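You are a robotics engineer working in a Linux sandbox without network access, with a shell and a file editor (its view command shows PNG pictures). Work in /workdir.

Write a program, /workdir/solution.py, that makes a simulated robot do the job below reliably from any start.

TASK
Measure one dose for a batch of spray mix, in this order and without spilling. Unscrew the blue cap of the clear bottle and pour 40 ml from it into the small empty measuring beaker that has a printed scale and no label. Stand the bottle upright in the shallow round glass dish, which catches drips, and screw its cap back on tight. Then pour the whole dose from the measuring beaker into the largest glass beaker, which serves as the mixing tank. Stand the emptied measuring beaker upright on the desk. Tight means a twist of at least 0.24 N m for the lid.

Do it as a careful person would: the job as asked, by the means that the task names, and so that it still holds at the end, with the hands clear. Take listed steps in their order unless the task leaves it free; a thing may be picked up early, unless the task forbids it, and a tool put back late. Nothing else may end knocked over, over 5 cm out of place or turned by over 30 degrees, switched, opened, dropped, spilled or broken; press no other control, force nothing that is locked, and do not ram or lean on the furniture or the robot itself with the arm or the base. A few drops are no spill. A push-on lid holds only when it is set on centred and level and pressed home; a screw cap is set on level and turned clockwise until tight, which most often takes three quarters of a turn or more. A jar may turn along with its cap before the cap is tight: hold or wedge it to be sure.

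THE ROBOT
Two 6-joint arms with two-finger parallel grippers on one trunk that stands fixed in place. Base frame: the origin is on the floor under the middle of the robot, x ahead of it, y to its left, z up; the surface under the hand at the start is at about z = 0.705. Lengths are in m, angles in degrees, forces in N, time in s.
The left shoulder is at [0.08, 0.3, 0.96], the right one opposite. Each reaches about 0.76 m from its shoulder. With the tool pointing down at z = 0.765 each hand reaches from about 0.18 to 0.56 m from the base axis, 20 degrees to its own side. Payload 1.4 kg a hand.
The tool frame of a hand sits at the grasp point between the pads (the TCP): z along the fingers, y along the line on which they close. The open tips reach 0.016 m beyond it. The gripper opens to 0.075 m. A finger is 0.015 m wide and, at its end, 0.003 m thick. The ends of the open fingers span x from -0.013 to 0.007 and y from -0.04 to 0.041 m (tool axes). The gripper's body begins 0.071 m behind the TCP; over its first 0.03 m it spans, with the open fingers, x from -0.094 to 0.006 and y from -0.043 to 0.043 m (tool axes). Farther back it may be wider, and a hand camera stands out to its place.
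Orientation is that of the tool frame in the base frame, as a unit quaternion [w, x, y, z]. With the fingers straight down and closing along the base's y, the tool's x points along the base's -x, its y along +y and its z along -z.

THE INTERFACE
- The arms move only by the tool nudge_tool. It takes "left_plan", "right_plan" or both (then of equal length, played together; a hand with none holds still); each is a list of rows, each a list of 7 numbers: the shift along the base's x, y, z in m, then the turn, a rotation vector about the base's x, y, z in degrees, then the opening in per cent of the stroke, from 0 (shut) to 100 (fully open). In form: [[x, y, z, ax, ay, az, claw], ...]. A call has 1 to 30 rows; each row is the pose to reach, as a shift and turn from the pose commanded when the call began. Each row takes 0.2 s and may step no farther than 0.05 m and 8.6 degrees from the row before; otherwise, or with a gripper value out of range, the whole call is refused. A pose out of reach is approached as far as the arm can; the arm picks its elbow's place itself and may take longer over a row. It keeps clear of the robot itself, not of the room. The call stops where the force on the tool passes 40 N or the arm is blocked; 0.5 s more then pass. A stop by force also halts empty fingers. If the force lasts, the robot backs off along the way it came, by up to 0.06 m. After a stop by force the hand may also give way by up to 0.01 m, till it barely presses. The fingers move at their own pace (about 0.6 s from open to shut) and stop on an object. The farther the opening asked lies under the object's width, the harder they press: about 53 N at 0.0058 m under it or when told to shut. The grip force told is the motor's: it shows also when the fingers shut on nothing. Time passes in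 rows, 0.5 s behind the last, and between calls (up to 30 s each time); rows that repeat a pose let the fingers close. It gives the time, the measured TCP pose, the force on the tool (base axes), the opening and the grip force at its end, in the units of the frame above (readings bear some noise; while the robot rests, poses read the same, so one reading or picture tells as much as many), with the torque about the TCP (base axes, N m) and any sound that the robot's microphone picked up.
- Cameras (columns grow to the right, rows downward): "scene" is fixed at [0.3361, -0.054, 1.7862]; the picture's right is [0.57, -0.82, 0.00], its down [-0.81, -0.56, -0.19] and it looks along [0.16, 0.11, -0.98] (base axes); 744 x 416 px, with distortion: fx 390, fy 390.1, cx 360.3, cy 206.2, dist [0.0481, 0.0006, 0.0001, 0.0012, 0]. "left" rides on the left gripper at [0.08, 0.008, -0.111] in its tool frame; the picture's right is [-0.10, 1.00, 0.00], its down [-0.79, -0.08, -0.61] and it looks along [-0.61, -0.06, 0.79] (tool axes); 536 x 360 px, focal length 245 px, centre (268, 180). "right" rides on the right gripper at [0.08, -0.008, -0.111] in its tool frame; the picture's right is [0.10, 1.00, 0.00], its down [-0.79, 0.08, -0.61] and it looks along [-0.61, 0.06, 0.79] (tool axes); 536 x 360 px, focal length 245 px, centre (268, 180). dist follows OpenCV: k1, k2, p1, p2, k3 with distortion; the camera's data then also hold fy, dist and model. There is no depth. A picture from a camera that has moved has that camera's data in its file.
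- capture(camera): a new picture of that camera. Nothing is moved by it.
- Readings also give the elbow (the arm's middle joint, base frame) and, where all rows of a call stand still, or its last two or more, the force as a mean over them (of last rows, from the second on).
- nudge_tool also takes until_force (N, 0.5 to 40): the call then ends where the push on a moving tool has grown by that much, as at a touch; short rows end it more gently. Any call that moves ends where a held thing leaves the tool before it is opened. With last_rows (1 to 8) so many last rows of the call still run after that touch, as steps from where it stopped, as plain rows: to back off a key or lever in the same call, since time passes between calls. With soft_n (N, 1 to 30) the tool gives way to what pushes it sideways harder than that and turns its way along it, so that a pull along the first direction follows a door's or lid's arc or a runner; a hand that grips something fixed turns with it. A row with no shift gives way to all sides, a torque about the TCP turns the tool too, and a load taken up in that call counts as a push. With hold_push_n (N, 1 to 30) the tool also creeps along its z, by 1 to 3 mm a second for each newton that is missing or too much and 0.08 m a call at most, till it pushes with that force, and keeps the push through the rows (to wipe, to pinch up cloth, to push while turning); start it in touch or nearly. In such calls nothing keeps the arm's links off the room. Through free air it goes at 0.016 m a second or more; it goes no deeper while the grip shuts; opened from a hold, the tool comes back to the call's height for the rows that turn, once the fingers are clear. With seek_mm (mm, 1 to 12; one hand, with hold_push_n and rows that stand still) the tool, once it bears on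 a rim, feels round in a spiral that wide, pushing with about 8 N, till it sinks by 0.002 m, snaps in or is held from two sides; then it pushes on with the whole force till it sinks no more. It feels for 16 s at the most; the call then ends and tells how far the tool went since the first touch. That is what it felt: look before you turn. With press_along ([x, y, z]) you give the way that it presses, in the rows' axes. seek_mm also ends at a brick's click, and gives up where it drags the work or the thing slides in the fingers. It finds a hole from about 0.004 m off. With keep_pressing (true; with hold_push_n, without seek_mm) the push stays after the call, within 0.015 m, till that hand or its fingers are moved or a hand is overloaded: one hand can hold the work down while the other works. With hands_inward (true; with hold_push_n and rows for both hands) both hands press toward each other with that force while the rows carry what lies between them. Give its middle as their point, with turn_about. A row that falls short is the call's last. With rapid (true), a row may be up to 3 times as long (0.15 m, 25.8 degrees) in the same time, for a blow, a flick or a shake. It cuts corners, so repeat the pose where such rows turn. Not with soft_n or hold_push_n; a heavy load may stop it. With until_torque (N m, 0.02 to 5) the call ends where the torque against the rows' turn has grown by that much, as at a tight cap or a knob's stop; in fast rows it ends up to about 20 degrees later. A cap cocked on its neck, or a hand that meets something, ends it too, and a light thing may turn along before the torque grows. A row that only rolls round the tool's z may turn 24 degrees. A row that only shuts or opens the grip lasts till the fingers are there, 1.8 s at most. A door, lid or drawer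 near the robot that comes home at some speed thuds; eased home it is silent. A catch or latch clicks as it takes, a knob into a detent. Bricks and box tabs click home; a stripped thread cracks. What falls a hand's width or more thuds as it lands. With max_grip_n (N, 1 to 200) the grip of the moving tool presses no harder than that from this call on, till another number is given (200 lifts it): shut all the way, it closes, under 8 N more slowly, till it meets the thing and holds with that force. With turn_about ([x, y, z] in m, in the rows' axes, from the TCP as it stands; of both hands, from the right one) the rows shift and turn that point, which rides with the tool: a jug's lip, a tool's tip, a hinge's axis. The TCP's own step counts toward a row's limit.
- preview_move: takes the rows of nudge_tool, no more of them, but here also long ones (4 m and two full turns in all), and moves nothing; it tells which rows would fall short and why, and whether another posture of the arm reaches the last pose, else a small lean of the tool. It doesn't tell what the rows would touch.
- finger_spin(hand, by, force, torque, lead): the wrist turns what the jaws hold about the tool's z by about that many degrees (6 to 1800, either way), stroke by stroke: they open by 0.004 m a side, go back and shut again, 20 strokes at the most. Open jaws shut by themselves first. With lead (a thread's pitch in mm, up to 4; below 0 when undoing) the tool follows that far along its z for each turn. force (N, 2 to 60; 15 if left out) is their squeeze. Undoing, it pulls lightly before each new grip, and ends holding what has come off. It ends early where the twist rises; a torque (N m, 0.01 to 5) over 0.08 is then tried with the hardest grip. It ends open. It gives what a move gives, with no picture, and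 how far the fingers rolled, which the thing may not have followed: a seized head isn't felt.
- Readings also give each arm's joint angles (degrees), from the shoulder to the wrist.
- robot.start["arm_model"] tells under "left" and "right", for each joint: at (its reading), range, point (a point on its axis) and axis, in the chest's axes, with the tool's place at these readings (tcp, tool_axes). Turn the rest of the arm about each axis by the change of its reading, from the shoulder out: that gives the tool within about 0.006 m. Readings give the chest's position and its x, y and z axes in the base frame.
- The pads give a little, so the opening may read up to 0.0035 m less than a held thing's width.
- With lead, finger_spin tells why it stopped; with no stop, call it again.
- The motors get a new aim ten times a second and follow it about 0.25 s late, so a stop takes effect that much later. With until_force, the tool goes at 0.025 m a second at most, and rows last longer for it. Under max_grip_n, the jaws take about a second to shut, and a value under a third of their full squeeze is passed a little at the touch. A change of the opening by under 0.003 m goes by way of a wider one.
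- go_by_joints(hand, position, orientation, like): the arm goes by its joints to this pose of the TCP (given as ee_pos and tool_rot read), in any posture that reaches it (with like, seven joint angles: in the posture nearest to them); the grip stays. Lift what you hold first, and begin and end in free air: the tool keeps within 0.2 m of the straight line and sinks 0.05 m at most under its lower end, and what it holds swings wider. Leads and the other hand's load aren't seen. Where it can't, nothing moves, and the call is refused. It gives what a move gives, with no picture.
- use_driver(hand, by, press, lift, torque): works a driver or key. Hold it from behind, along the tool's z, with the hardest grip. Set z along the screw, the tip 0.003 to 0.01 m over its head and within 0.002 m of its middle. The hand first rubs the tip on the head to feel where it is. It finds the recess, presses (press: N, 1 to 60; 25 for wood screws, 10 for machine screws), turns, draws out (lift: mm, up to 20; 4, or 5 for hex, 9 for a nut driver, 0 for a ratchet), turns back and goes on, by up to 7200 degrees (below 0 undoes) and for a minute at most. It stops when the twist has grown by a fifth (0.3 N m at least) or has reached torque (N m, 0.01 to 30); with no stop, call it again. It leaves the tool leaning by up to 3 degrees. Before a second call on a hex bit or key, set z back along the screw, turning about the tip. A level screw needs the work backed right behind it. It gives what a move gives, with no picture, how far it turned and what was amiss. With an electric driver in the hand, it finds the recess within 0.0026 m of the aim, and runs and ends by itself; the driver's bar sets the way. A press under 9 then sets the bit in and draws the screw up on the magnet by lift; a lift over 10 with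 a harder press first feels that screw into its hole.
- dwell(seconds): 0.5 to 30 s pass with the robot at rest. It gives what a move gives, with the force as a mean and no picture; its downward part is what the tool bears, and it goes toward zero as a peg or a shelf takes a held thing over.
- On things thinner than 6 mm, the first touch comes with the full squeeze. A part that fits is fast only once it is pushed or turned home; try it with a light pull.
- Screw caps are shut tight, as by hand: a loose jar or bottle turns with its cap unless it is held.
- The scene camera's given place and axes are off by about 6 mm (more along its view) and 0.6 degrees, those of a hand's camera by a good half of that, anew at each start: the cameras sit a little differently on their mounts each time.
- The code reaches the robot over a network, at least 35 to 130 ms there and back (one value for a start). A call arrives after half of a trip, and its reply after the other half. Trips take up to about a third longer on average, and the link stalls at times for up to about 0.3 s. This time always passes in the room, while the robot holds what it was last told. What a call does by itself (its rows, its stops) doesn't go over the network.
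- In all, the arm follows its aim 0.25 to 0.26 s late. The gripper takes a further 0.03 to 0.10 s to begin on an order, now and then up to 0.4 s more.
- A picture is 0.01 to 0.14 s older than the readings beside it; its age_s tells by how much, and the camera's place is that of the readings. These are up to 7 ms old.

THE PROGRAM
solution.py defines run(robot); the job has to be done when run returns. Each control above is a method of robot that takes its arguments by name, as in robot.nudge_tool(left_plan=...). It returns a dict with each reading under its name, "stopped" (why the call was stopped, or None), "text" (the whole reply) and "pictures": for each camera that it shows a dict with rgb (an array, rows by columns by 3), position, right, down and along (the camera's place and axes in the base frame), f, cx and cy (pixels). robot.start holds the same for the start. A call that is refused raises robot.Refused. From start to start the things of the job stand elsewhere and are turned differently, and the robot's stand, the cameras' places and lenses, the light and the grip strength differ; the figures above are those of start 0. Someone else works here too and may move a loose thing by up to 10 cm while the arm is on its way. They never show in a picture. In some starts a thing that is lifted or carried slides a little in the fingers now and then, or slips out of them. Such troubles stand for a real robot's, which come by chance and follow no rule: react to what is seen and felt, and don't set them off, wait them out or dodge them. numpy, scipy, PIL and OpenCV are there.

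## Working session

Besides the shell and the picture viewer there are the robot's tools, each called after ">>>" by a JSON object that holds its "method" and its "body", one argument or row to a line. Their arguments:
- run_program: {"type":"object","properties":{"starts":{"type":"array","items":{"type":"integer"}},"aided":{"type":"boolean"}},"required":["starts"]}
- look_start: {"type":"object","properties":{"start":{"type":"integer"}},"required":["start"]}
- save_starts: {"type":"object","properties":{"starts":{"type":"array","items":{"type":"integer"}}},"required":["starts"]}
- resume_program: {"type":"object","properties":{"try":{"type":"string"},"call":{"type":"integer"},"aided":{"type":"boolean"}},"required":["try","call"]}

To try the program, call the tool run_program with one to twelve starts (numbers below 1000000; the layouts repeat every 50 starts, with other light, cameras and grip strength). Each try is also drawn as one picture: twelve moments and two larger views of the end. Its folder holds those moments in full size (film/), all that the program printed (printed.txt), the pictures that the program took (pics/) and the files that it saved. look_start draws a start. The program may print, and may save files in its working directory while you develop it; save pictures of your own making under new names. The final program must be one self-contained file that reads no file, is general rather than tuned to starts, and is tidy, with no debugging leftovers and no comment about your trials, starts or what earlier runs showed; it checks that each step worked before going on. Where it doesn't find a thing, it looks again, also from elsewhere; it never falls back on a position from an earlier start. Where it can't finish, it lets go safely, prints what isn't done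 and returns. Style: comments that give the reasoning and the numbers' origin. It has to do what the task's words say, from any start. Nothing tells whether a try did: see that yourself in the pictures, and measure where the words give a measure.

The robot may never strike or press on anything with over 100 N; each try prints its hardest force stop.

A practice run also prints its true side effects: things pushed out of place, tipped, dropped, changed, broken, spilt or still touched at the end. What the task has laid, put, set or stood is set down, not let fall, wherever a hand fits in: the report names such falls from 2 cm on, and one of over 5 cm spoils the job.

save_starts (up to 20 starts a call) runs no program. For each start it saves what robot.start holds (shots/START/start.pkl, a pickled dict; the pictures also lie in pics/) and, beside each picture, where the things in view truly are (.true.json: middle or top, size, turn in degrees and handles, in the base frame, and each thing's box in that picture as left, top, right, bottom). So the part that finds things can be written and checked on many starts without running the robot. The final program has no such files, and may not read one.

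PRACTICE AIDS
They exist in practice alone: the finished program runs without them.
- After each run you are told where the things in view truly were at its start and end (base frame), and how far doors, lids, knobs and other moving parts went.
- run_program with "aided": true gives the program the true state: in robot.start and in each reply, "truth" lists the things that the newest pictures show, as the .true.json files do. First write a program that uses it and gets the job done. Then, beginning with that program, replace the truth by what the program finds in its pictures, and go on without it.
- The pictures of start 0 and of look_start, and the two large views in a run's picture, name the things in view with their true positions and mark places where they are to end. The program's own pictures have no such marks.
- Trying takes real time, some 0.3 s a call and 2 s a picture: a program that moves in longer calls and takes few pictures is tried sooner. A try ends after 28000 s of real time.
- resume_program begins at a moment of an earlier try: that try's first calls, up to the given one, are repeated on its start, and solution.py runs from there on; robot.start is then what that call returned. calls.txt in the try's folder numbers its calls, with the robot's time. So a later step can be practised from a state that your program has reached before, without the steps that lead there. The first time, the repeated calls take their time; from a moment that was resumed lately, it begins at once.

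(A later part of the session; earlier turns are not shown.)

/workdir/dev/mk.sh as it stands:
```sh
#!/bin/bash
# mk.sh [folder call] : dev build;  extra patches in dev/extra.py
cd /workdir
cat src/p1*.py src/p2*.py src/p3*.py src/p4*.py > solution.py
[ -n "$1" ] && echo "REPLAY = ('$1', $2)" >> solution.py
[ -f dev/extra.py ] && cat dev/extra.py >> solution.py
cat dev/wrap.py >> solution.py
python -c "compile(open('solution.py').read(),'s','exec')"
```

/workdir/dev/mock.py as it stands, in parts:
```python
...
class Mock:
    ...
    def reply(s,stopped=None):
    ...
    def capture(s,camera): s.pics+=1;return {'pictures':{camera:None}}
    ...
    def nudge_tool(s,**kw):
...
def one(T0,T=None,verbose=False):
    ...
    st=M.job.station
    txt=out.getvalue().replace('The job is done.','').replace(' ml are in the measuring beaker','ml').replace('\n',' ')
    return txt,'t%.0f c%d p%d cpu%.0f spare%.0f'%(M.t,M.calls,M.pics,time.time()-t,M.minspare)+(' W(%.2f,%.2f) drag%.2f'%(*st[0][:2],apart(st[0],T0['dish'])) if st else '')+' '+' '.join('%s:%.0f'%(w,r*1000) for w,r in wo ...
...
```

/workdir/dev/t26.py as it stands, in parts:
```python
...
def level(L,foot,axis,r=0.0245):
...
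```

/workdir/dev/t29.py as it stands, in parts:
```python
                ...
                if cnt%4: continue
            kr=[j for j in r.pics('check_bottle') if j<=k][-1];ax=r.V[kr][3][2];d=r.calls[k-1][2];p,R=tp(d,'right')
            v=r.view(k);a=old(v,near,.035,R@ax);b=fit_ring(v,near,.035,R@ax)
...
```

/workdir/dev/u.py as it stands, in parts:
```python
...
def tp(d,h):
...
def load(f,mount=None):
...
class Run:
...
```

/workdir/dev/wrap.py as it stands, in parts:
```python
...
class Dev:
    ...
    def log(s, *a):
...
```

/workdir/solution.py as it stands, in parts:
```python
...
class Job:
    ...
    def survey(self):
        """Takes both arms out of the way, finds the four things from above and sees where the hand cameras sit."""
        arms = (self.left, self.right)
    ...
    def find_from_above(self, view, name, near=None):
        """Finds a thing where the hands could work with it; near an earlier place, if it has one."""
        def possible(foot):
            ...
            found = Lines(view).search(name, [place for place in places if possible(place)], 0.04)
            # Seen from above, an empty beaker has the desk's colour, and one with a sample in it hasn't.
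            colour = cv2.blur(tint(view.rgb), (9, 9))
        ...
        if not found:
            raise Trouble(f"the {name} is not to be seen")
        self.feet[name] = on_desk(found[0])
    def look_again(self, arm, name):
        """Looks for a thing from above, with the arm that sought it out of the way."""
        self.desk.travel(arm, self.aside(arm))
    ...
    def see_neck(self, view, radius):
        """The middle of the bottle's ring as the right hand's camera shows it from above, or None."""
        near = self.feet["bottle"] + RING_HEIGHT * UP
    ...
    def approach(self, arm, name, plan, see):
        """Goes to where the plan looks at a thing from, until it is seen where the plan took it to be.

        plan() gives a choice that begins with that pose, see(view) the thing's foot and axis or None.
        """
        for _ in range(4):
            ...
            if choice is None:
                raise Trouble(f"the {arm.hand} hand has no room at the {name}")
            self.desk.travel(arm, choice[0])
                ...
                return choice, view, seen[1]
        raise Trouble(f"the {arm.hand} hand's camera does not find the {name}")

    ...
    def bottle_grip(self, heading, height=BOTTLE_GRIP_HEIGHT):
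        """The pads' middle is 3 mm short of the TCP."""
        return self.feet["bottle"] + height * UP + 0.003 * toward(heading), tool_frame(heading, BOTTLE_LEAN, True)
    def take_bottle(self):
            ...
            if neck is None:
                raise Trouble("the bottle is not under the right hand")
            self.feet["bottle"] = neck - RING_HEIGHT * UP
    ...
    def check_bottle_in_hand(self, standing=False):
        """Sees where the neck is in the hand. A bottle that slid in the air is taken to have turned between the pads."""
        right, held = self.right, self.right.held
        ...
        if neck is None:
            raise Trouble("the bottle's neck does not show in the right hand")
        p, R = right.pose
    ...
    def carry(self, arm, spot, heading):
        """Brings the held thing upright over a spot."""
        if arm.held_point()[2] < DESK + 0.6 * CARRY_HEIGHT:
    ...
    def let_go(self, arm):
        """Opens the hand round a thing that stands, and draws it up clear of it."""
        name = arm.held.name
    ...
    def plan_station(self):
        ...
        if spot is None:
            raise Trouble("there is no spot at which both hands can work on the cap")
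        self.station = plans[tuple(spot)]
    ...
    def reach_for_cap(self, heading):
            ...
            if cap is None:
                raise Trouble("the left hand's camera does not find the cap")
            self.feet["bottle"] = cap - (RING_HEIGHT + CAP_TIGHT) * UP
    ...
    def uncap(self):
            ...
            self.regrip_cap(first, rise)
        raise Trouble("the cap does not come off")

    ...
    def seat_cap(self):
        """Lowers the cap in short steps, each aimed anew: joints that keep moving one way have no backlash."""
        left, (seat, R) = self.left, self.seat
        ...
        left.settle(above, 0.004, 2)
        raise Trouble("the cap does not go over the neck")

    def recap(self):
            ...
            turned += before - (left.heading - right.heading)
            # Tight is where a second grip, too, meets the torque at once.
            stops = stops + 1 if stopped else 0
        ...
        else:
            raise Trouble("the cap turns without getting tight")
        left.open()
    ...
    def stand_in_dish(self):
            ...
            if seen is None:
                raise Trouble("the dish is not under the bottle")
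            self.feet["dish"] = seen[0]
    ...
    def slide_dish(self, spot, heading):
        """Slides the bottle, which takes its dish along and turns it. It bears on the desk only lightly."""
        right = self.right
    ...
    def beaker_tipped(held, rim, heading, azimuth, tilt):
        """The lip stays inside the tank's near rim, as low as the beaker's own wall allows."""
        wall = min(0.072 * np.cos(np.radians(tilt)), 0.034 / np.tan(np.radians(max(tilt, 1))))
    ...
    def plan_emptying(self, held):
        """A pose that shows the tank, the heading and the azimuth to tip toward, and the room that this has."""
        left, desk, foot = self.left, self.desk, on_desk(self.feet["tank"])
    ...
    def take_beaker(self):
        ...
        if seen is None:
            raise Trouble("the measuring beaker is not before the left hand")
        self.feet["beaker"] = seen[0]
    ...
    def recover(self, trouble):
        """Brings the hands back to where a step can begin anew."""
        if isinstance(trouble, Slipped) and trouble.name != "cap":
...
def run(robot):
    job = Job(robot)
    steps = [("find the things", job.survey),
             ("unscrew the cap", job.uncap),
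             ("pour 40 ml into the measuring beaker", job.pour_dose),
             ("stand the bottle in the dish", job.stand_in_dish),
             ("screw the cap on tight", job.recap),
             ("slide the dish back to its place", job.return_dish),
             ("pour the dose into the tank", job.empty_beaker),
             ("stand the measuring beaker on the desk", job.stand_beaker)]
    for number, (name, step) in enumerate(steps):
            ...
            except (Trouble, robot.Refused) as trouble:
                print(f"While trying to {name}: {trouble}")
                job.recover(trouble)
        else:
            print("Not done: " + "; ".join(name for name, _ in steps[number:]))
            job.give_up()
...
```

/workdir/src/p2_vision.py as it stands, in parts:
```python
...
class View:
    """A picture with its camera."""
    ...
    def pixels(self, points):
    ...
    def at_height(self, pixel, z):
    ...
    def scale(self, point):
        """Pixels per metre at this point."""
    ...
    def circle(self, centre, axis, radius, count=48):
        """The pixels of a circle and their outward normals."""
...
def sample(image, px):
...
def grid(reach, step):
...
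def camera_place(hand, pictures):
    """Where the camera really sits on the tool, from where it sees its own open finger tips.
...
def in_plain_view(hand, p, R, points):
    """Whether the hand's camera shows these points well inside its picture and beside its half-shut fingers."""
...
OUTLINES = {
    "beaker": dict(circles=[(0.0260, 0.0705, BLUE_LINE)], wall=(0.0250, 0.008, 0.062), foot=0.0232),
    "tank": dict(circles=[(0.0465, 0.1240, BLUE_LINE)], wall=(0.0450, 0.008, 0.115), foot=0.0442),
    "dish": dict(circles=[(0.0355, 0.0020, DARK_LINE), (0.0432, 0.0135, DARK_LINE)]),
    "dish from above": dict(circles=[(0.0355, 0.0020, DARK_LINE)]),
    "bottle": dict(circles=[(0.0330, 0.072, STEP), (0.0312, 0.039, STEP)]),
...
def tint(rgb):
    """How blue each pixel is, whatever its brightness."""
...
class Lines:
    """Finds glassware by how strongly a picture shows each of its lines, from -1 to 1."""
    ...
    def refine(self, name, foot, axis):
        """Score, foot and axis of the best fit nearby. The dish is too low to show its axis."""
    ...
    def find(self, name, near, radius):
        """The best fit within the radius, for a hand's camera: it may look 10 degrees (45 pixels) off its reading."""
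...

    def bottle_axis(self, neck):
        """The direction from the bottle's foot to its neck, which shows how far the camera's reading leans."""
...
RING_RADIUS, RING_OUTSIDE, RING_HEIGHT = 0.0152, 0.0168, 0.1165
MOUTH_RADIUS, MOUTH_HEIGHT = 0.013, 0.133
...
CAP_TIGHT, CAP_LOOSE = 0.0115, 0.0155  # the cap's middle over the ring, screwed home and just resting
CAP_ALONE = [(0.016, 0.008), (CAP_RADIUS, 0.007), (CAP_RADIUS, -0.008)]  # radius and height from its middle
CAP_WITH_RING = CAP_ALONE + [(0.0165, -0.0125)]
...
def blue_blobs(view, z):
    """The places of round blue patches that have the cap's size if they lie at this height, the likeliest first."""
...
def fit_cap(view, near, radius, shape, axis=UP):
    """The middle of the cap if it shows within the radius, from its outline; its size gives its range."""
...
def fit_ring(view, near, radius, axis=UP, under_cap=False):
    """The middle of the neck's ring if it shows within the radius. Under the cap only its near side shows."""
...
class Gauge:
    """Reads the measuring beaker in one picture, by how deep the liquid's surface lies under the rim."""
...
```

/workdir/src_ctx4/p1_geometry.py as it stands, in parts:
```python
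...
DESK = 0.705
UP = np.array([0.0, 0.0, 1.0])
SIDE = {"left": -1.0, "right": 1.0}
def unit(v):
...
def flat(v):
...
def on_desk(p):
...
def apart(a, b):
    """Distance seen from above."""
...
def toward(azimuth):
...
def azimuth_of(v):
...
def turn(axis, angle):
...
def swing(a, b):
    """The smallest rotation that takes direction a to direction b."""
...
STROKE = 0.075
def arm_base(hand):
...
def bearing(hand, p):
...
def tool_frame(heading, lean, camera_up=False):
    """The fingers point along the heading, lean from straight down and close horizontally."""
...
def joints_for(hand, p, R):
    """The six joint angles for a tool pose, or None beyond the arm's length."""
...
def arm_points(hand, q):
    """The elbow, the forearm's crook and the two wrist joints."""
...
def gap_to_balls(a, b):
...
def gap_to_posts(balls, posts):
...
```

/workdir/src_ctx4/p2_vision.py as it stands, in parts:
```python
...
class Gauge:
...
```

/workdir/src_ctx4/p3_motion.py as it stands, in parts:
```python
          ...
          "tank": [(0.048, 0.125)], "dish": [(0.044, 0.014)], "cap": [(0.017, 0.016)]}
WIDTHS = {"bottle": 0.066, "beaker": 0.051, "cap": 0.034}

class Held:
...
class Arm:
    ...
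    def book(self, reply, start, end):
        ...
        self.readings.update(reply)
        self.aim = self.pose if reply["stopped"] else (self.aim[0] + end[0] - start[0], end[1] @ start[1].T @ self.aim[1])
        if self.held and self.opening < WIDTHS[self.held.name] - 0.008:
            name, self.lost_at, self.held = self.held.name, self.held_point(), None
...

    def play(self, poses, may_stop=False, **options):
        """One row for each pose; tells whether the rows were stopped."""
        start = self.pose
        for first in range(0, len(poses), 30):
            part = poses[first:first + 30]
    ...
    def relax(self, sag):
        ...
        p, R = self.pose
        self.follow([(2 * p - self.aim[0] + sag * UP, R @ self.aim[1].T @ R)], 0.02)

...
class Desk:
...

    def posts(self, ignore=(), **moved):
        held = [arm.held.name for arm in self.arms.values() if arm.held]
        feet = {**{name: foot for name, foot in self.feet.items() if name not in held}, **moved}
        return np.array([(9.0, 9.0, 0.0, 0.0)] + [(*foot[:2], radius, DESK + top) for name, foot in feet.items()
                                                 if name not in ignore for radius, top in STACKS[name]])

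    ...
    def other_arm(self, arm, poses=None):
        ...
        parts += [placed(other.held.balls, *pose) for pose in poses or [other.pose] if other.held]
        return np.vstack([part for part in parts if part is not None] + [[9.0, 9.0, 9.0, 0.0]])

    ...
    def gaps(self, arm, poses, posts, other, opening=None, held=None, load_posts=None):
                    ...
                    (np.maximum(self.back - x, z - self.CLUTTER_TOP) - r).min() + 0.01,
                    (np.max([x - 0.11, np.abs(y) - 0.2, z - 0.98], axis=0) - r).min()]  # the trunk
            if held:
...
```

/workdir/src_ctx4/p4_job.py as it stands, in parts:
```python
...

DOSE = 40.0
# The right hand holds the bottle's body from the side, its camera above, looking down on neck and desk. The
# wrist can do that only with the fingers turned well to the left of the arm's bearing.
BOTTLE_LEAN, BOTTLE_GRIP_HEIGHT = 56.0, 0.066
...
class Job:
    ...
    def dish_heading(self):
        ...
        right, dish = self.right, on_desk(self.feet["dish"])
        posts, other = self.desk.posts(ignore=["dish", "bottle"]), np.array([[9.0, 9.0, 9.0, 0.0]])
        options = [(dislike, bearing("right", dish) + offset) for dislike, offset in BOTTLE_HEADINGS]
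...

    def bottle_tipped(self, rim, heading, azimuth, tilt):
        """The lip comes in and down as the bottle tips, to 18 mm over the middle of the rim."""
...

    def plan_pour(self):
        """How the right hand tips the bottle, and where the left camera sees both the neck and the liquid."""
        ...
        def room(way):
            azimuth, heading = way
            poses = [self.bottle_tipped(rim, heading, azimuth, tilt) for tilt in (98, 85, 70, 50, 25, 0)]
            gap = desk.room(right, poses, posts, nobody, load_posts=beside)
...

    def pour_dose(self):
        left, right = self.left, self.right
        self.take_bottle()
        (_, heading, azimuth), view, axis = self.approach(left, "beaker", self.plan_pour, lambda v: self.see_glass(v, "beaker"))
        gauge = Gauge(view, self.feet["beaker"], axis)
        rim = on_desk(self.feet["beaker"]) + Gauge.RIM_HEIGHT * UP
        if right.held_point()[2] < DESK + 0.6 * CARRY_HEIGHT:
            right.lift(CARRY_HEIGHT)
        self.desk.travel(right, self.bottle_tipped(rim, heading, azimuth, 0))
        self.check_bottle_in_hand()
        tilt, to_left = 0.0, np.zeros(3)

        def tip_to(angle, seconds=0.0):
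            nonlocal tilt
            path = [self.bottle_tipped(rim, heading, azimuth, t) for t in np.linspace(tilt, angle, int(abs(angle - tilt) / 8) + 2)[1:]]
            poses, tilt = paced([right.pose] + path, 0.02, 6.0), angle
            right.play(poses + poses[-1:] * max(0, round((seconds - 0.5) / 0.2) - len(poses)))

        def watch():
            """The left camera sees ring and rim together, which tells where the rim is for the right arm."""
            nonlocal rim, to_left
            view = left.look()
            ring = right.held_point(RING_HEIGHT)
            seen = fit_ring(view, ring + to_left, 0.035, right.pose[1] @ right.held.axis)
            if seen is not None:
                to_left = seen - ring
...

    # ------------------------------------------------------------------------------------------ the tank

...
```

```bash
cd /workdir; grep -A1 "PIC left" runs/010_start0/log.txt | grep -A1 "pour_dose" | grep -v "^--" | sed -n 5,30p | cut -c1-150; cd dev; sed -i 's/d=r.calls\[k-1\]\[2\];p,R=tp/d=[c[2] for c in r.calls[1:k] if "right_tool_rot" in c[2]][-1];p,R=tp/' t29.py; python t29.py | tail -n +12
```

```text
90 t103 pour_dose PIC left
    fit_ring near(473.4,-46.0,826.6) -> (473.3,-45.8,825.5)
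92 t104 pour_dose PIC left
    fit_ring near(466.8,-38.9,812.5) -> (467.4,-40.6,809.0)
94 t105 pour_dose PIC left
    fit_ring near(466.9,-36.2,810.4) -> (466.9,-37.0,809.3)
96 t107 pour_dose>meter PIC left
    fit_ring near(467.7,-36.4,811.8) -> (467.8,-36.6,811.7)
98 t109 pour_dose>meter PIC left
    fit_ring near(466.1,-37.6,810.8) -> (466.2,-37.3,810.4)
100 t111 pour_dose>meter PIC left
    fit_ring near(466.0,-36.9,809.8) -> (466.2,-37.9,809.1)
102 t112 pour_dose>meter PIC left
    fit_ring near(468.2,-35.2,812.4) -> (468.2,-34.9,812.5)
104 t114 pour_dose>meter PIC left
    fit_ring near(465.8,-36.9,812.7) -> (466.0,-37.3,812.2)
106 t116 pour_dose>meter PIC left
    fit_ring near(465.2,-35.8,811.3) -> (465.3,-36.4,810.7)
108 t117 pour_dose>meter PIC left
    fit_ring near(466.8,-35.7,813.5) -> (466.9,-36.6,813.0)
110 t119 pour_dose>meter PIC left
    fit_ring near(467.3,-35.4,814.8) -> (466.8,-33.3,815.2)
112 t121 pour_dose>meter PIC left
    fit_ring near(464.2,-35.6,814.0) -> (464.5,-35.0,813.9)
114 t122 pour_dose>meter PIC left
    fit_ring near(465.2,-34.5,814.4) -> (466.0,-40.5,812.8)
149 dish>check_bottle_in_hand [-1.2 -2.5  3.9] [-0.3 -0.4  0.3]
164 ecap>check_bottle_in_hand [ 2.4 -0.7  0.6] [ 2.   0.9 -2.1]
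010_start7
67 dose>check_bottle_in_hand [-0.4  2.  -0.8] [-0.4  2.2 -1.2]
70 pour_dose [-6.5  3.4 -7.3] [-5.5  0.  -8.1]
72 pour_dose [-1.9  3.7  1.4] [-0.8  0.2  0.7]
74 pour_dose [0.1 2.  1.2] [ 1.9 -3.4 -0.7]
76 pour_dose [-0.8  2.3  0.5] [ 1.1 -3.5 -1.5]
84 pour_dose>meter [-0.5  0.8  0.5] [ 1.2 -4.4 -1.3]
92 pour_dose>meter [-0.7  1.7  0.8] [ 0.8 -3.3 -0.9]
100 pour_dose>meter [-0.6  1.8  0.6] [ 1.1 -3.5 -1. ]
108 pour_dose>meter [-1.1  2.5  1. ] [ 0.5 -2.6 -0.5]
118 dish>check_bottle_in_hand [-0.4 -0.5  0.8] [ 0.   0.2 -0.6]
137 ecap>check_bottle_in_hand [ 0.8 -1.  -0.5] [ 0.7 -0.5 -1.7]
010_start12
74 dose>check_bottle_in_hand [0.1 0.1 1.3] [ 0.1  0.9 -0.5]
77 pour_dose [-4.6 -8.6 10. ] [ -4.5 -10.1   9.8]
79 pour_dose [-0.8 -1.2 -0.3] [-0.8 -2.4 -0.5]
81 pour_dose [ 2.2 -9.5 -3.2] [ 2.1 -8.8 -3. ]
83 pour_dose [ 0.3 -2.4 -1.4] [ 0.2 -1.5 -1. ]
91 pour_dose>meter [ 0.8 -1.9 -1. ] [ 0.7 -0.2 -0.5]
99 pour_dose>meter [ 0.4 -1.1 -0.7] [0.2 1.9 0.3]
107 pour_dose>meter [-0.2  2.   0.2] [-0.1  3.5  0.8]
115 pour_dose>meter [-2.2  5.5  1.4] [-2.2  8.3  2.3]
126 dish>check_bottle_in_hand [-0.1 -0.4  1.1] [ 0.1  0.4 -0.9]
144 ecap>check_bottle_in_hand [ 0.8 -2.5  0.8] [ 0.9 -1.5 -1.5]
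```

```bash
cd /workdir; grep -h "TXT" runs/010*/log.txt | sed -E 's/.*TXT:([^|]*).*/\1/' | cut -c1-170 | sed -E 's/[0-9.]+/N/g' | sort | uniq -c | sort -rn | head -14; python - <<'EOF'
import pickle
f=open('/workdir/runs/010_start0/rec.pkl','rb');s=pickle.load(f);n,kw,r=pickle.load(f);print([k for k in r]);print(r['truth'][0]); print([t['name'] for t in s['truth']])
EOF
```

```text
     10 left hand out of reach, approached as far as the arm can: row N (row N: the arm would meet the robot's body; short by N m and N degrees)
      5 stopped in row N (left hand): the torque grew by the amount asked; the commanded pose is now the measured one 
      3 stopped in row N (left hand): the torque grew by the amount asked; the commanded pose is now the measured one
      2 left hand out of reach, approached as far as the arm can: row N (row N: the arm would meet the robot's body; short by N m and N degrees) 
      2 left hand out of reach, approached as far as the arm can: row N (row N: the arm can't take that pose from this posture; short by N m and N degrees)
      2 heard: crash 
      1 the left tool went since the first touch: [N, N, -N] stopped in row N (left hand): it sank and bears again, or is held from two sides; the commanded pose is n
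      1 the left tool went since the first touch: [N, N, -N] 
      1 the left tool went since the first touch: [-N, -N, N] 
['stopped', 'text', 'time', 'left_ee_pos', 'left_tool_rot', 'left_ft_force', 'left_torque', 'left_opening', 'left_gripper_force', 'left_joint angles', 'left_elbow', 'right_ee_pos', 'right_tool_rot', 'right_ft_force', 'right_torque', 'right_opening', 'right_gripper_force', 'right_joint angles', 'right_elbow', "left joints allow a turn about the tool's z of", "right joints allow a turn about the tool's z of", 'chest position', 'chest axes', 'truth', 'pictures']
{'name': 'working methanol bottle', 'centre': [0.432, -0.111, 0.771], 'size': [0.066, 0.066, 0.133], 'yaw': 156.0, 'tilt': 0, 'foot_top_z': [0.705, 0.838]}
['working methanol bottle', 'one hundred millilitre beaker', 'petri dish', 'large beaker', 'preparation desk', 'lid', 'red-capped sample vial', 'white bench wipe', 'blank data disc', 'green-capped standard vial', 'sample vial', 'sample vial', 'white-capped blank vial', 'sample vial', 'solvent beaker', 'vial rack of the day']
```

```bash
cd /workdir; grep -h "out of reach" runs/010*/log.txt | cut -c1-135; grep -h "would meet" runs/010*/log.txt | grep -o "short by.*" | cut -c1-40
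```

```text
34 t36 recover>settle L6 d(0,0,62) r(0,0,0) c100 ->(432,-123,876) F(-0,1,-1) M(-3,0,-3) o75.1  TXT:left hand out of reach, approached a
35 t37 recover>settle L2 d(5,-5,29) r(-1,-1,0) c100 ->(433,-124,879) F(1,-1,-1) M(-2,-1,-3) o75.1  TXT:left hand out of reach, approach
295 t372 give_up>put_down>lower_to_touch>settle L13 d(0,0,-140) r(0,0,0) c0 ->(274,394,863) F(-1,-0,3) M(-5,71,-6) o53.7  TXT:left hand
296 t372 give_up>put_down>lower_to_touch>settle L10 d(3,-0,-101) r(0,-0,-0) c0 ->(274,394,863) F(-1,-0,3) M(-7,62,0) o53.7  TXT:left ha
297 t373 give_up>put_down>lower_to_touch L1 d(3,-0,-6) r(0,-1,-0) c0 ->(274,394,863) F(-1,-1,2) M(-1,60,-6) o53.7  TXT:left hand out of
298 t374 give_up>put_down>lower_to_touch L1 d(3,-0,-6) r(0,-1,-1) c0 ->(274,394,863) F(-0,-2,2) M(-1,55,-1) o53.7  TXT:left hand out of
299 t375 give_up>put_down>lower_to_touch L1 d(3,-0,-6) r(0,-1,-1) c0 ->(274,394,863) F(0,-0,3) M(-4,56,0) o53.7  TXT:left hand out of r
300 t376 give_up>put_down>lower_to_touch L1 d(3,-0,-6) r(0,-0,-1) c0 ->(274,394,863) F(-0,-1,2) M(-5,57,-1) o53.7  TXT:left hand out of
257 t314 give_up>put_down>lower_to_touch>settle L13 d(0,0,-143) r(0,0,0) c0 ->(277,395,876) F(-0,0,2) M(-4,1,-3) o51.9  TXT:left hand o
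258 t315 give_up>put_down>lower_to_touch>settle L11 d(2,1,-113) r(0,-1,-0) c0 ->(277,395,876) F(0,1,1) M(-5,3,-3) o51.9  TXT:left hand 
259 t316 give_up>put_down>lower_to_touch L1 d(2,1,-6) r(0,-1,-0) c0 ->(277,395,876) F(-1,1,1) M(-2,4,-2) o51.9  TXT:left hand out of re
260 t316 give_up>put_down>lower_to_touch L1 d(2,1,-6) r(0,-1,-0) c0 ->(277,395,876) F(1,1,1) M(-2,4,-3) o51.9  TXT:left hand out of rea
261 t317 give_up>put_down>lower_to_touch L1 d(2,1,-6) r(1,-1,-0) c0 ->(277,395,876) F(-1,0,1) M(-2,7,-5) o51.9  TXT:left hand out of re
262 t318 give_up>put_down>lower_to_touch L1 d(2,1,-6) r(1,-1,-0) c0 ->(277,395,876) F(-0,-0,2) M(-3,8,-4) o51.9  TXT:left hand out of r
short by 0.013 m and 0.0 degrees) |b(267
short by 0.006 m and 0.0 degrees)
short by 0.006 m and 1.0 degrees)
short by 0.007 m and 1.0 degrees)
short by 0.007 m and 1.0 degrees)
short by 0.007 m and 1.0 degrees)
short by 0.013 m and 0.0 degrees) |b(273
short by 0.006 m and 0.0 degrees)
short by 0.006 m and 1.0 degrees)
short by 0.007 m and 1.0 degrees)
short by 0.007 m and 1.0 degrees)
short by 0.007 m and 1.0 degrees)
```

```bash
cd /workdir/dev; cat > t30.py <<'EOF'
from u import *
np.set_printoptions(precision=3)
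for n,k in (('010_start7',258),('010_start12',296),('010_start12',258),('010_start7',296)):
    r=Run(n)
    if k>=len(r.calls) or 'give_up' not in r.log[k]: continue
    d=r.calls[k][2];p,R=tp(d,'left');q=joints_for('left',p,R);print(n,p,R[:,2],q.round(0),d['left_joint angles']);print(arm_points('left',q),'cam',p+R@CAMERA_BALLS[0,:3])
r=Run('010_start7');im=r.start['pictures']['scene']['rgb'];cv2.imwrite('../pics/z.png',im[...,::-1])
EOF
python t30.py; ls ../runs/010_start7/film | head -20
```

```text
010_start7 [0.277 0.395 0.876] [ 0.827  0.031 -0.561] [-40. -39. 169.   1.  59. -27.] [-40.0, -39.0, 0.0, 168.8, 0.8, 59.6, -26.5]
[[-0.052  0.206  1.165]
 [-0.022  0.231  1.211]
 [ 0.122  0.352  1.054]
 [ 0.165  0.388  1.006]] cam [0.13  0.401 0.872]
010_start12 [0.274 0.395 0.863] [ 0.774  0.047 -0.632] [-38. -34. 167.   2.  64. -23.] [-38.2, -34.3, 0.0, 167.5, 1.4, 63.8, -22.8]
[[-0.041  0.221  1.178]
 [-0.008  0.246  1.222]
 [ 0.132  0.356  1.054]
 [ 0.173  0.389  1.002]] cam [0.127 0.392 0.871]
00_0s.png
01_21s.png
02_45s.png
03_69s.png
04_93s.png
05_121s.png
06_162s.png
07_200s.png
08_246s.png
09_270s.png
10_294s.png
11_326s.png
```

```bash
cd /workdir; python - <<'EOF'
s=open('src/p3_motion.py').read()
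def rep(a,b):
    global s
    assert s.count(a)==1,(s.count(a),a)
    s=s.replace(a,b)
rep('''WIDTHS = {"bottle": 0.066, "beaker": 0.051, "cap": 0.034}''','''WIDTHS = {"bottle": 0.066, "beaker": 0.055, "cap": 0.034}
NOTHING = np.array([[9.0, 9.0, 9.0, 0.0]])  # a ball or post out of everyone's way''')
rep('''        self.aim = self.pose if reply["stopped"] else (self.aim[0] + end[0] - start[0], end[1] @ start[1].T @ self.aim[1])
''','''        cut_short = reply["stopped"] or "out of reach" in reply["text"]
        self.aim = self.pose if cut_short else (self.aim[0] + end[0] - start[0], end[1] @ start[1].T @ self.aim[1])
''')
rep('''    def play(self, poses, may_stop=False, **options):
        """One row for each pose; tells whether the rows were stopped."""
        start = self.pose
''','''    def play(self, poses, start=None, may_stop=False, **options):
        """One row for each pose, reckoned from where the hand is or from start; tells whether they were stopped."""
        start = start or self.pose
''')
rep('''        self.follow([(2 * p - self.aim[0] + sag * UP, R @ self.aim[1].T @ R)], 0.02)''','''        self.follow([(p + np.clip(p - self.aim[0], -0.02, 0.02) + sag * UP, R @ self.aim[1].T @ R)], 0.02)''')
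rep('''        return np.array([(9.0, 9.0, 0.0, 0.0)] + [(*foot[:2], radius, DESK + top) for name, foot in feet.items()
                                                 if name not in ignore for radius, top in STACKS[name]])''','''        return np.array([(*foot[:2], radius, DESK + top) for name, foot in feet.items()
                         if name not in ignore for radius, top in STACKS[name]]).reshape(-1, 4)''')
rep('''    def posts(self, ignore=(), **moved):
        held = [arm.held.name for arm in self.arms.values() if arm.held]
        feet = {**{name: foot for name, foot in self.feet.items() if name not in held}, **moved}
        return np.array([(*foot[:2], radius, DESK + top) for name, foot in feet.items()
                         if name not in ignore for radius, top in STACKS[name]]).reshape(-1, 4)''','''    def posts(self, ignore=()):
        ignore = [*ignore, *(arm.held.name for arm in self.arms.values() if arm.held)]
        return np.array([(9.0, 9.0, 0.0, 0.0)] + [(*foot[:2], radius, DESK + top) for name, foot in self.feet.items()
                                                 if name not in ignore for radius, top in STACKS[name]])''')
rep('''+ [[9.0, 9.0, 9.0, 0.0]])''','''+ [NOTHING])''')
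rep("a ball or post out of everyone's way","a ball out of everyone's way")
rep('''                    (np.max([x - 0.11, np.abs(y) - 0.2, z - 0.98], axis=0) - r).min()]  # the trunk''','''                    (np.max([x - 0.11, np.abs(y) - 0.42, z - 0.96], axis=0) - r).min()]  # the trunk and shoulders''')
open('src/p3_motion.py','w').write(s)

s=open('src/p4_job.py').read()
# ---- the pour as a class of its own
pour='''
# -------------------------------------------------------------------------------------------------- dose

DOSE = 40.0


def bottle_tipped(held, rim, heading, azimuth, tilt):
    """The lip comes in and down as the bottle tips, to 18 mm over the middle of the rim."""
    foot_clear = DESK + 0.04 + MOUTH_HEIGHT * np.cos(np.radians(tilt)) + 0.02 * np.sin(np.radians(tilt))
    z = max(rim[2] + 0.018 + 0.001 * max(0.0, 76 - tilt), foot_clear)
    lip = np.r_[rim[:2], z] - (0.002 + 0.07 * max(0.0, 1 - tilt / 72)) * toward(azimuth)
    return held.pouring(lip, heading, azimuth, tilt, MOUTH_HEIGHT, MOUTH_RADIUS)


def head(portion):
    """How many ml must stand over the lip for a portion to run out in two seconds; as at a weir, flow grows with them."""
    return 3.2 * portion ** 0.74


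class Pour:
    """The bottle over the measuring beaker, watched by the left hand's camera, which stays where it is."""
    ML_PER_DEGREE = 8.0  # what comes to stand over the lip while the bottle lies about level
    DRY_TILT = 76.0  # the bottle is half full, so it gives nothing until it is nearly level

    def __init__(self, left, right, heading, azimuth, rim, seen_rim, seen_axis):
        self.left, self.right, self.heading, self.azimuth = left, right, heading, azimuth
        self.rim = rim  # where the right arm has it
        self.seen = seen_rim, seen_axis  # where the left camera has it
        self.offset = None  # of the bottle's ring, from the right arm's readings to the left camera
        self.tilt = 0.0

    def pose(self, tilt):
        return bottle_tipped(self.right.held, self.rim, self.heading, self.azimuth, tilt)

    def tip_to(self, tilt, seconds=0.0):
        """Makes up for a shift of the hand but not for its turn, so that a tilt asked for twice is the same twice."""
        right = self.right
        start = self.pose(self.tilt)
        lip = right.held.foot + MOUTH_HEIGHT * right.held.axis
        lack = start[0] + start[1] @ lip - right.held_point(MOUTH_HEIGHT)
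        start = start[0] - lack * max(0.0, 1 - 0.002 / (np.linalg.norm(lack) + 1e-9)), start[1]
        path = [self.pose(t) for t in np.linspace(self.tilt, tilt, int(abs(tilt - self.tilt) / 8) + 2)[1:]]
        poses, self.tilt = paced([start] + path, 0.02, 6.0), tilt
        right.play(poses + poses[-1:] * max(0, round((seconds - 0.5) / 0.2) - len(poses)), start)

    def watch(self):
        """The camera sees ring and rim together, which tells where the rim is for the right arm."""
        view, right = self.left.look(), self.right
        rim, axis = self.seen
        score, foot, axis = Lines(view).refine("beaker", rim - Gauge.RIM_HEIGHT * axis, axis)
        if score < 0.25:
            raise Trouble("the measuring beaker is no longer where it was")
        gauge = Gauge(view, foot + Gauge.RIM_HEIGHT * axis, axis)
        self.seen = gauge.rim, gauge.axis
        ring = right.held_point(RING_HEIGHT)
        near = ring + (gauge.rim - self.rim if self.offset is None else self.offset)
        seen = fit_ring(view, near, 0.035, right.pose[1] @ right.held.axis)
        if seen is not None:
            rim = ring + swing(gauge.axis, UP) @ (gauge.rim - seen)
            self.rim = rim if self.offset is None else (rim + self.rim) / 2
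            self.offset = seen - ring
        return gauge, seen is not None

    def aim(self):
        self.tip_to(35)
        self.right.settle(self.pose(35), 0.004, 2)
        for tilt in (58, 66, self.DRY_TILT - 6):
            self.tip_to(tilt, 1.0)
            gauge, aimed = self.watch()
        if not aimed:
            raise Trouble("the left hand's camera does not find the bottle's neck over the beaker")
        return gauge

    def meter(self):
        """Pours in portions, as only a calm surface can be read; each portion tells how far to tip for the next."""
        volume, portion, tilt = self.aim().volume() or 0.0, 0.0, self.DRY_TILT
        while volume < DOSE - 1.0:
            wanted = min(14.0, 0.7 * (DOSE - volume) + 0.3)
            tilt += np.clip((portion + head(wanted) - head(portion)) / self.ML_PER_DEGREE, -1.5, 2.0)
            if tilt > 108:
                raise Trouble("the bottle gives no more")
            self.tip_to(tilt, 2.0)
            self.tip_to(tilt - 7, 3.0)
            reading = self.watch()[0].volume()
            if reading is None and volume > 0:
                self.tip_to(tilt - 7, 2.0)
                reading = self.watch()[0].volume()
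                if reading is None:
                    raise Trouble("the liquid's surface does not show")
            volume, portion = reading or 0.0, max(0.0, (reading or 0.0) - volume)
        return volume

'''
i=s.index("    def bottle_tipped(self");j=s.index("    def plan_pour(self")
s=s[:i]+s[j:]
i=s.index("    def pour_dose(self");j=s.index("    # ------------------------------------------------------------------------------------------ the tank")
s=s[:i]+'''    def pour_dose(self):
        left, right = self.left, self.right
        self.take_bottle()
        seen = []

        def see(view):
            """At long reach the camera's reading leans by degrees; turned back by that, the beaker is about where it truly is."""
            found = self.see_glass(view, "beaker")
            if found is None:
                return None
            seen[:] = found[0] + Gauge.RIM_HEIGHT * UP, found[1]
            return on_desk(view.position + swing(seen[1], UP) @ (seen[0] - view.position)), UP
        (_, heading, azimuth), _, _ = self.approach(left, "beaker", self.plan_pour, see)
        pour = Pour(left, right, heading, azimuth, self.feet["beaker"] + Gauge.RIM_HEIGHT * UP, *seen)
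        self.raise_load(right)
        self.desk.travel(right, pour.pose(0))
        self.check_bottle_in_hand()
        try:
            self.dose = pour.meter()
        finally:
            if right.held:
                pour.tip_to(0)
        print(f"The measuring beaker holds {self.dose:.1f} ml.")

'''+s[j:]
rep("\nDOSE = 40.0\n","\n")
rep("self.bottle_tipped(rim, heading, azimuth, tilt) for tilt in (98","bottle_tipped(right.held, rim, heading, azimuth, tilt) for tilt in (98")
s=s.replace("np.array([[9.0, 9.0, 9.0, 0.0]])","NOTHING")
open('src/p4_job.py','w').write(s)
open('src/p3b_dose.py','w').write(pour)
EOF
sed -n '1,16p' src/p4_job.py
```

```text
# --------------------------------------------------------------------------------------------------- job

# The right hand holds the bottle's body from the side, its camera above, looking down on neck and desk. The
# wrist can do that only with the fingers turned well to the left of the arm's bearing.
BOTTLE_LEAN, BOTTLE_GRIP_HEIGHT = 56.0, 0.066
BOTTLE_HEADINGS = [(0.0002 * abs(offset - 68), offset) for offset in (68, 62, 75, 55, 85, 45, 95, 35, 110)]
# The left hand takes the cap from the other side, its camera below and level with the neck.
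CAP_LEAN, CAP_STROKE, CAP_GRIP_RISE, CAP_CLAW = 45.0, 60.0, 0.004, 72.0
BEAKER_LEAN = 55.0
CAP_TORQUE = 0.45  # N m, about twice what counts as tight
CARRY_HEIGHT = 0.035  # clears the dish, sag included, and is no long fall
DISH_FLOOR = 0.004
GOOD_FIT = {"beaker": 0.33, "tank": 0.36, "dish": 0.22}  # true matches score about 0.5, chance ones under 0.25
SHOVE = 0.13  # someone may have moved a thing by 0.1, and the cameras disagree by the rest
```

```bash
cd /workdir; python - <<'EOF'
s=open('src/p3b_dose.py').read()
def rep(a,b):
    global s
    assert s.count(a)==1,(s.count(a),a)
    s=s.replace(a,b)
rep('''    def tip_to(self, tilt, seconds=0.0):
        """Makes up for a shift of the hand but not for its turn, so that a tilt asked for twice is the same twice."""
        right = self.right
        start = self.pose(self.tilt)
        lip = right.held.foot + MOUTH_HEIGHT * right.held.axis
        lack = start[0] + start[1] @ lip - right.held_point(MOUTH_HEIGHT)
        start = start[0] - lack * max(0.0, 1 - 0.002 / (np.linalg.norm(lack) + 1e-9)), start[1]
''','''    def tip_to(self, tilt, seconds=0.0):
        """The turn is reckoned from the last command, and the mouth's place is put right only while nothing flows,
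        so that a tilt asked for twice is the same twice."""
        right, start = self.right, self.pose(self.tilt)
        lack = start[0] + start[1] @ (right.held.foot + MOUTH_HEIGHT * right.held.axis) - right.held_point(MOUTH_HEIGHT)
        if tilt <= max(self.tilt, self.DRY_TILT) and np.linalg.norm(lack) > 0.002:
            start = start[0] - lack, start[1]
''')
open('src/p3b_dose.py','w').write(s)
EOF
cat > src/p4_job.py <<'EOF'

# --------------------------------------------------------------------------------------------------- job

# The right hand holds the bottle's body from the side, its camera above, looking down on neck and desk. The
# wrist can do that only with the fingers turned well to the left of the arm's bearing.
BOTTLE_LEAN, BOTTLE_GRIP_HEIGHT, BOTTLE_OFFSET = 56.0, 0.066, 68.0
BOTTLE_OFFSETS = (68, 64, 61, 58, 75, 52, 85, 45, 95, 35, 110)
# The left hand takes the cap from the other side, its camera below and level with the neck.
CAP_LEAN, CAP_STROKE, CAP_GRIP_RISE, CAP_CLAW = 45.0, 60.0, 0.004, 72.0
CAP_TORQUE = 0.45  # N m, about twice what counts as tight
BEAKER_LEAN, BEAKER_GRIP_HEIGHT = 55.0, 0.046
TANK_HEIGHT = STACKS["tank"][0][1]
CARRY_HEIGHT = 0.035  # clears the dish, sag included, and is no long fall
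DISH_FLOOR = 0.004
GOOD_FIT = {"beaker": 0.33, "tank": 0.33, "dish": 0.22}  # true matches score about 0.5, chance ones under 0.25
SHOVE = 0.13  # someone may have moved a thing by 0.1, and the cameras disagree by the rest


class Job:
    def __init__(self, robot):
        self.robot, self.readings = robot, dict(robot.start)
        self.left, self.right = (Arm(robot, hand, self.readings) for hand in SIDE)
        self.desk = Desk({"left": self.left, "right": self.right})
        self.feet = self.desk.feet
        self.capped, self.in_dish = True, False
        self.station = None  # where both hands work on the cap: spot, right heading, first left heading
        self.seat = None  # the ring as the left tool has it when its cap rests on the neck, and that tool's turn
        self.screwed = 0.0  # how far the cap has been turned since it was set on
        self.dish_home = None  # the bottle's foot and the right heading when it was stood in the dish
        self.beaker_home = None  # the same for the measuring beaker and the left hand
        self.dose = 0.0

    # ------------------------------------------------------------------------------------------- finding

    @staticmethod
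    def aside(arm):
        """A pose in which the arm hides nothing of the work from the scene camera."""
        side = SIDE[arm.hand]
        if arm.held and arm.held.name != "cap":
            foot = on_desk(arm_base(arm.hand) + 0.36 * toward(-22 * side)) + 0.12 * UP
            return arm.held.standing(foot, -22 * side + (BOTTLE_OFFSET if arm.held.name == "bottle" else 0))
        return np.array([0.19, -0.40 * side, 0.93]), tool_frame(-35 * side, 0)

    def scene(self):
        return View(self.robot.capture(camera="scene")["pictures"]["scene"])

    def survey(self):
        """Takes both arms out of the way, finds the four things from above and sees where the hand cameras sit."""
        arms = (self.left, self.right)
        starts = [arm.pose for arm in arms]
        paths = [[blend(arm.pose, self.aside(arm), share) for share in np.linspace(0.1, 1, 10)] for arm in arms]
        reply = self.robot.nudge_tool(**{arm.hand + "_plan": arm.rows(path, arm.pose) for arm, path in zip(arms, paths)})
        for arm, start, path in zip(arms, starts, paths):
            arm.book(reply, start, path[-1])
            picture = self.robot.capture(camera=arm.hand)["pictures"][arm.hand]
            arm.camera = camera_place(arm.hand, [self.robot.start["pictures"][arm.hand], picture])
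        view = self.scene()
        self.feet.clear()
        for name in ("bottle", "dish", "tank", "beaker"):
            self.find_from_above(view, name)
        places = np.array(list(self.feet.values()))
        self.desk.back = max(self.feet["beaker"][0] + 0.15, places[:, 0].max() + 0.075)
        self.desk.wall = min(Desk.WALL_Y, places[:, 1].min() - 0.28)
        # The desk's front edge is where its pale top gives way to the red-brown floor.
        xs = np.arange(0.15, places[:, 0].min() + 0.01, 0.005)
        strip = np.stack(np.broadcast_arrays(xs[:, None], np.linspace(-0.25, 0.15, 41), DESK), -1)
        pale = np.median(sample(tint(view.rgb), view.pixels(strip)), axis=1)
        self.desk.front = xs[2 + np.argmax(pale[4:] - pale[:-4])]

    def find_from_above(self, view, name, near=None):
        """Finds a thing where the hands could work with it; near an earlier place, if it has one."""
        def possible(foot):
            others = [(other, at) for other, at in self.feet.items() if other != name and near is None]
            free = all(apart(foot, at) > STACKS[other][0][0] + 0.5 * STACKS[name][0][0] for other, at in others)
            hands = {"tank": ["left"], "beaker": ["left", "right"]}.get(name, ["right"])
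            reached = all(apart(foot, arm_base(hand)) < 0.7 for hand in hands) and foot[0] > 0.22
            return free and reached and (near is None or apart(foot, near) < SHOVE + 0.03)
        if name == "bottle":
            found = blue_blobs(view, DESK + MOUTH_HEIGHT)
        else:
            places = [np.array([0.46 + x, y, DESK]) for x, y in grid(0.6, 0.04) if abs(x) < 0.26]
            found = Lines(view).from_above(name, [place for place in places if possible(place)])
            # Seen from above, an empty beaker has the desk's colour, and one with a sample in it hasn't.
            colour = cv2.blur(tint(view.rgb), (9, 9))
            plain = np.median(sample(colour, view.pixels(places)))
            found = [foot for foot in found if name == "dish" or sample(colour, view.pixels([foot + 0.02 * UP]))[0] > plain - 0.25]
        found = [foot for foot in found if possible(foot)]
        if not found:
            raise Trouble(f"the {name} is not to be seen")
        self.feet[name] = on_desk(found[0])

    def look_again(self, arm, name):
        """Looks for a thing from above, with the arm that sought it out of the way."""
        self.desk.travel(arm, self.aside(arm))
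        self.find_from_above(self.scene(), name, self.feet[name])

    def see_glass(self, view, name, radius=SHOVE):
        """A glass thing in a hand's picture, or None: the point plumb under its rim's middle, and its axis."""
        lines, height = Lines(view), OUTLINES[name]["circles"][0][1]
        for reach in sorted({min(0.03, radius), radius}):
            score, foot, axis = lines.find(name, self.feet[name], reach)
            foot = foot + height * (axis - UP)
            others = [at for other, at in self.feet.items() if other not in (name, "bottle", "beaker")]
            if score > GOOD_FIT[name] and abs(foot[2] - DESK) < 0.045 and all(apart(foot, at) > 0.04 for at in others):
                return foot, axis
        return None

    def see_neck(self, view, radius):
        """The middle of the bottle's ring as the right hand's camera shows it from above, or None."""
        near = self.feet["bottle"] + RING_HEIGHT * UP
        if not self.capped:
            return fit_ring(view, near, radius)
        cap = fit_cap(view, near + CAP_TIGHT * UP, radius, CAP_WITH_RING)
        return None if cap is None else cap - CAP_TIGHT * UP

    def approach(self, arm, name, plan, see):
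        """Goes to where the plan looks at a thing from, until it is seen where the plan took it to be.

        plan() gives a choice that begins with that pose, see(view) the thing's foot and axis or None.
        """
        for _ in range(4):
            choice = plan()
            if choice is None:
                raise Trouble(f"the {arm.hand} hand has no room at the {name}")
            self.desk.travel(arm, choice[0])
            arm.settle(choice[0], 0.008, 1)
            arm.wait(1.1)  # the soft links swing on after the motors have stopped
            view = arm.look()
            seen = see(view)
            if seen is None:
                self.look_again(arm, name)
                continue
            moved, self.feet[name] = apart(seen[0], self.feet[name]), seen[0]
            if moved < 0.04:
                return choice, view, seen[1]
        raise Trouble(f"the {arm.hand} hand's camera does not find the {name}")

    # ------------------------------------------------------------------------------------------ carrying

    @staticmethod
    def raise_load(arm):
        if arm.held_point()[2] < DESK + 0.6 * CARRY_HEIGHT:
            arm.lift(CARRY_HEIGHT)

    def carry(self, arm, spot, heading):
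        """Brings the held thing upright over a spot."""
        self.raise_load(arm)
        goal = arm.held.standing(on_desk(spot) + CARRY_HEIGHT * UP, heading)
        self.desk.travel(arm, goal)
        arm.settle(goal, 0.004, 2)

    def put_down(self, arm, surface=DESK):
        arm.lower_to_touch(arm.pose[0][2] + surface - arm.held_point()[2])
        self.feet[arm.held.name] = arm.held_point()

    def let_go(self, arm):
        """Opens the hand round a thing that stands, and draws it up clear of it."""
        name = arm.held.name
        self.feet[name] = arm.held_point()
        arm.relax(0.004)
        arm.open()
        self.withdraw(arm, name)

    def withdraw(self, arm, name):
        p, R = arm.pose
        top = max(self.feet[name][2] + STACKS[name][-1][1] + 0.05, p[2] + 0.025)
        arm.settle((p + 0.025 * UP, R), 0.006, 2, 0.012)
        posts, other = self.desk.posts(ignore=[name]), self.desk.other_arm(arm)
        options = [(0.05 * back, (np.r_[p[:2], top] - back * toward(arm.heading), R)) for back in (0.02, 0.04, 0.06)]
        arm.settle(roomiest(options, lambda pose: self.desk.room(arm, [pose], posts, other)) or options[0][1], 0.015, 2, 0.025)

    # ---------------------------------------------------------------------------------------- the bottle

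    @staticmethod
    def bottle_headings(foot):
        return [(0.0002 * abs(offset - BOTTLE_OFFSET), bearing("right", foot) + offset) for offset in BOTTLE_OFFSETS]

    def bottle_grip(self, heading, height=BOTTLE_GRIP_HEIGHT):
        """The pads' middle is 3 mm short of the TCP."""
        return self.feet["bottle"] + height * UP + 0.003 * toward(heading), tool_frame(heading, BOTTLE_LEAN, True)

    def take_bottle(self):
        """The open fingers have 4 mm to spare on each side, so they come down over the neck, aimed thrice more."""
        right = self.right
        if right.held:
            return

        def plan():
            posts, other = self.desk.posts(ignore=["bottle"]), self.desk.other_arm(right)
            heading = roomiest(self.bottle_headings(self.feet["bottle"]), lambda h: self.desk.room(
                right, [self.bottle_grip(h, z) for z in (BOTTLE_GRIP_HEIGHT, 0.13, 0.2)], posts, other, STROKE))
            return None if heading is None else (self.bottle_grip(heading, 0.2), heading)

        def see(view):
            neck = self.see_neck(view, SHOVE)
            return None if neck is None else (neck - RING_HEIGHT * UP, UP)
        (_, heading), view, _ = self.approach(right, "bottle", plan, see)
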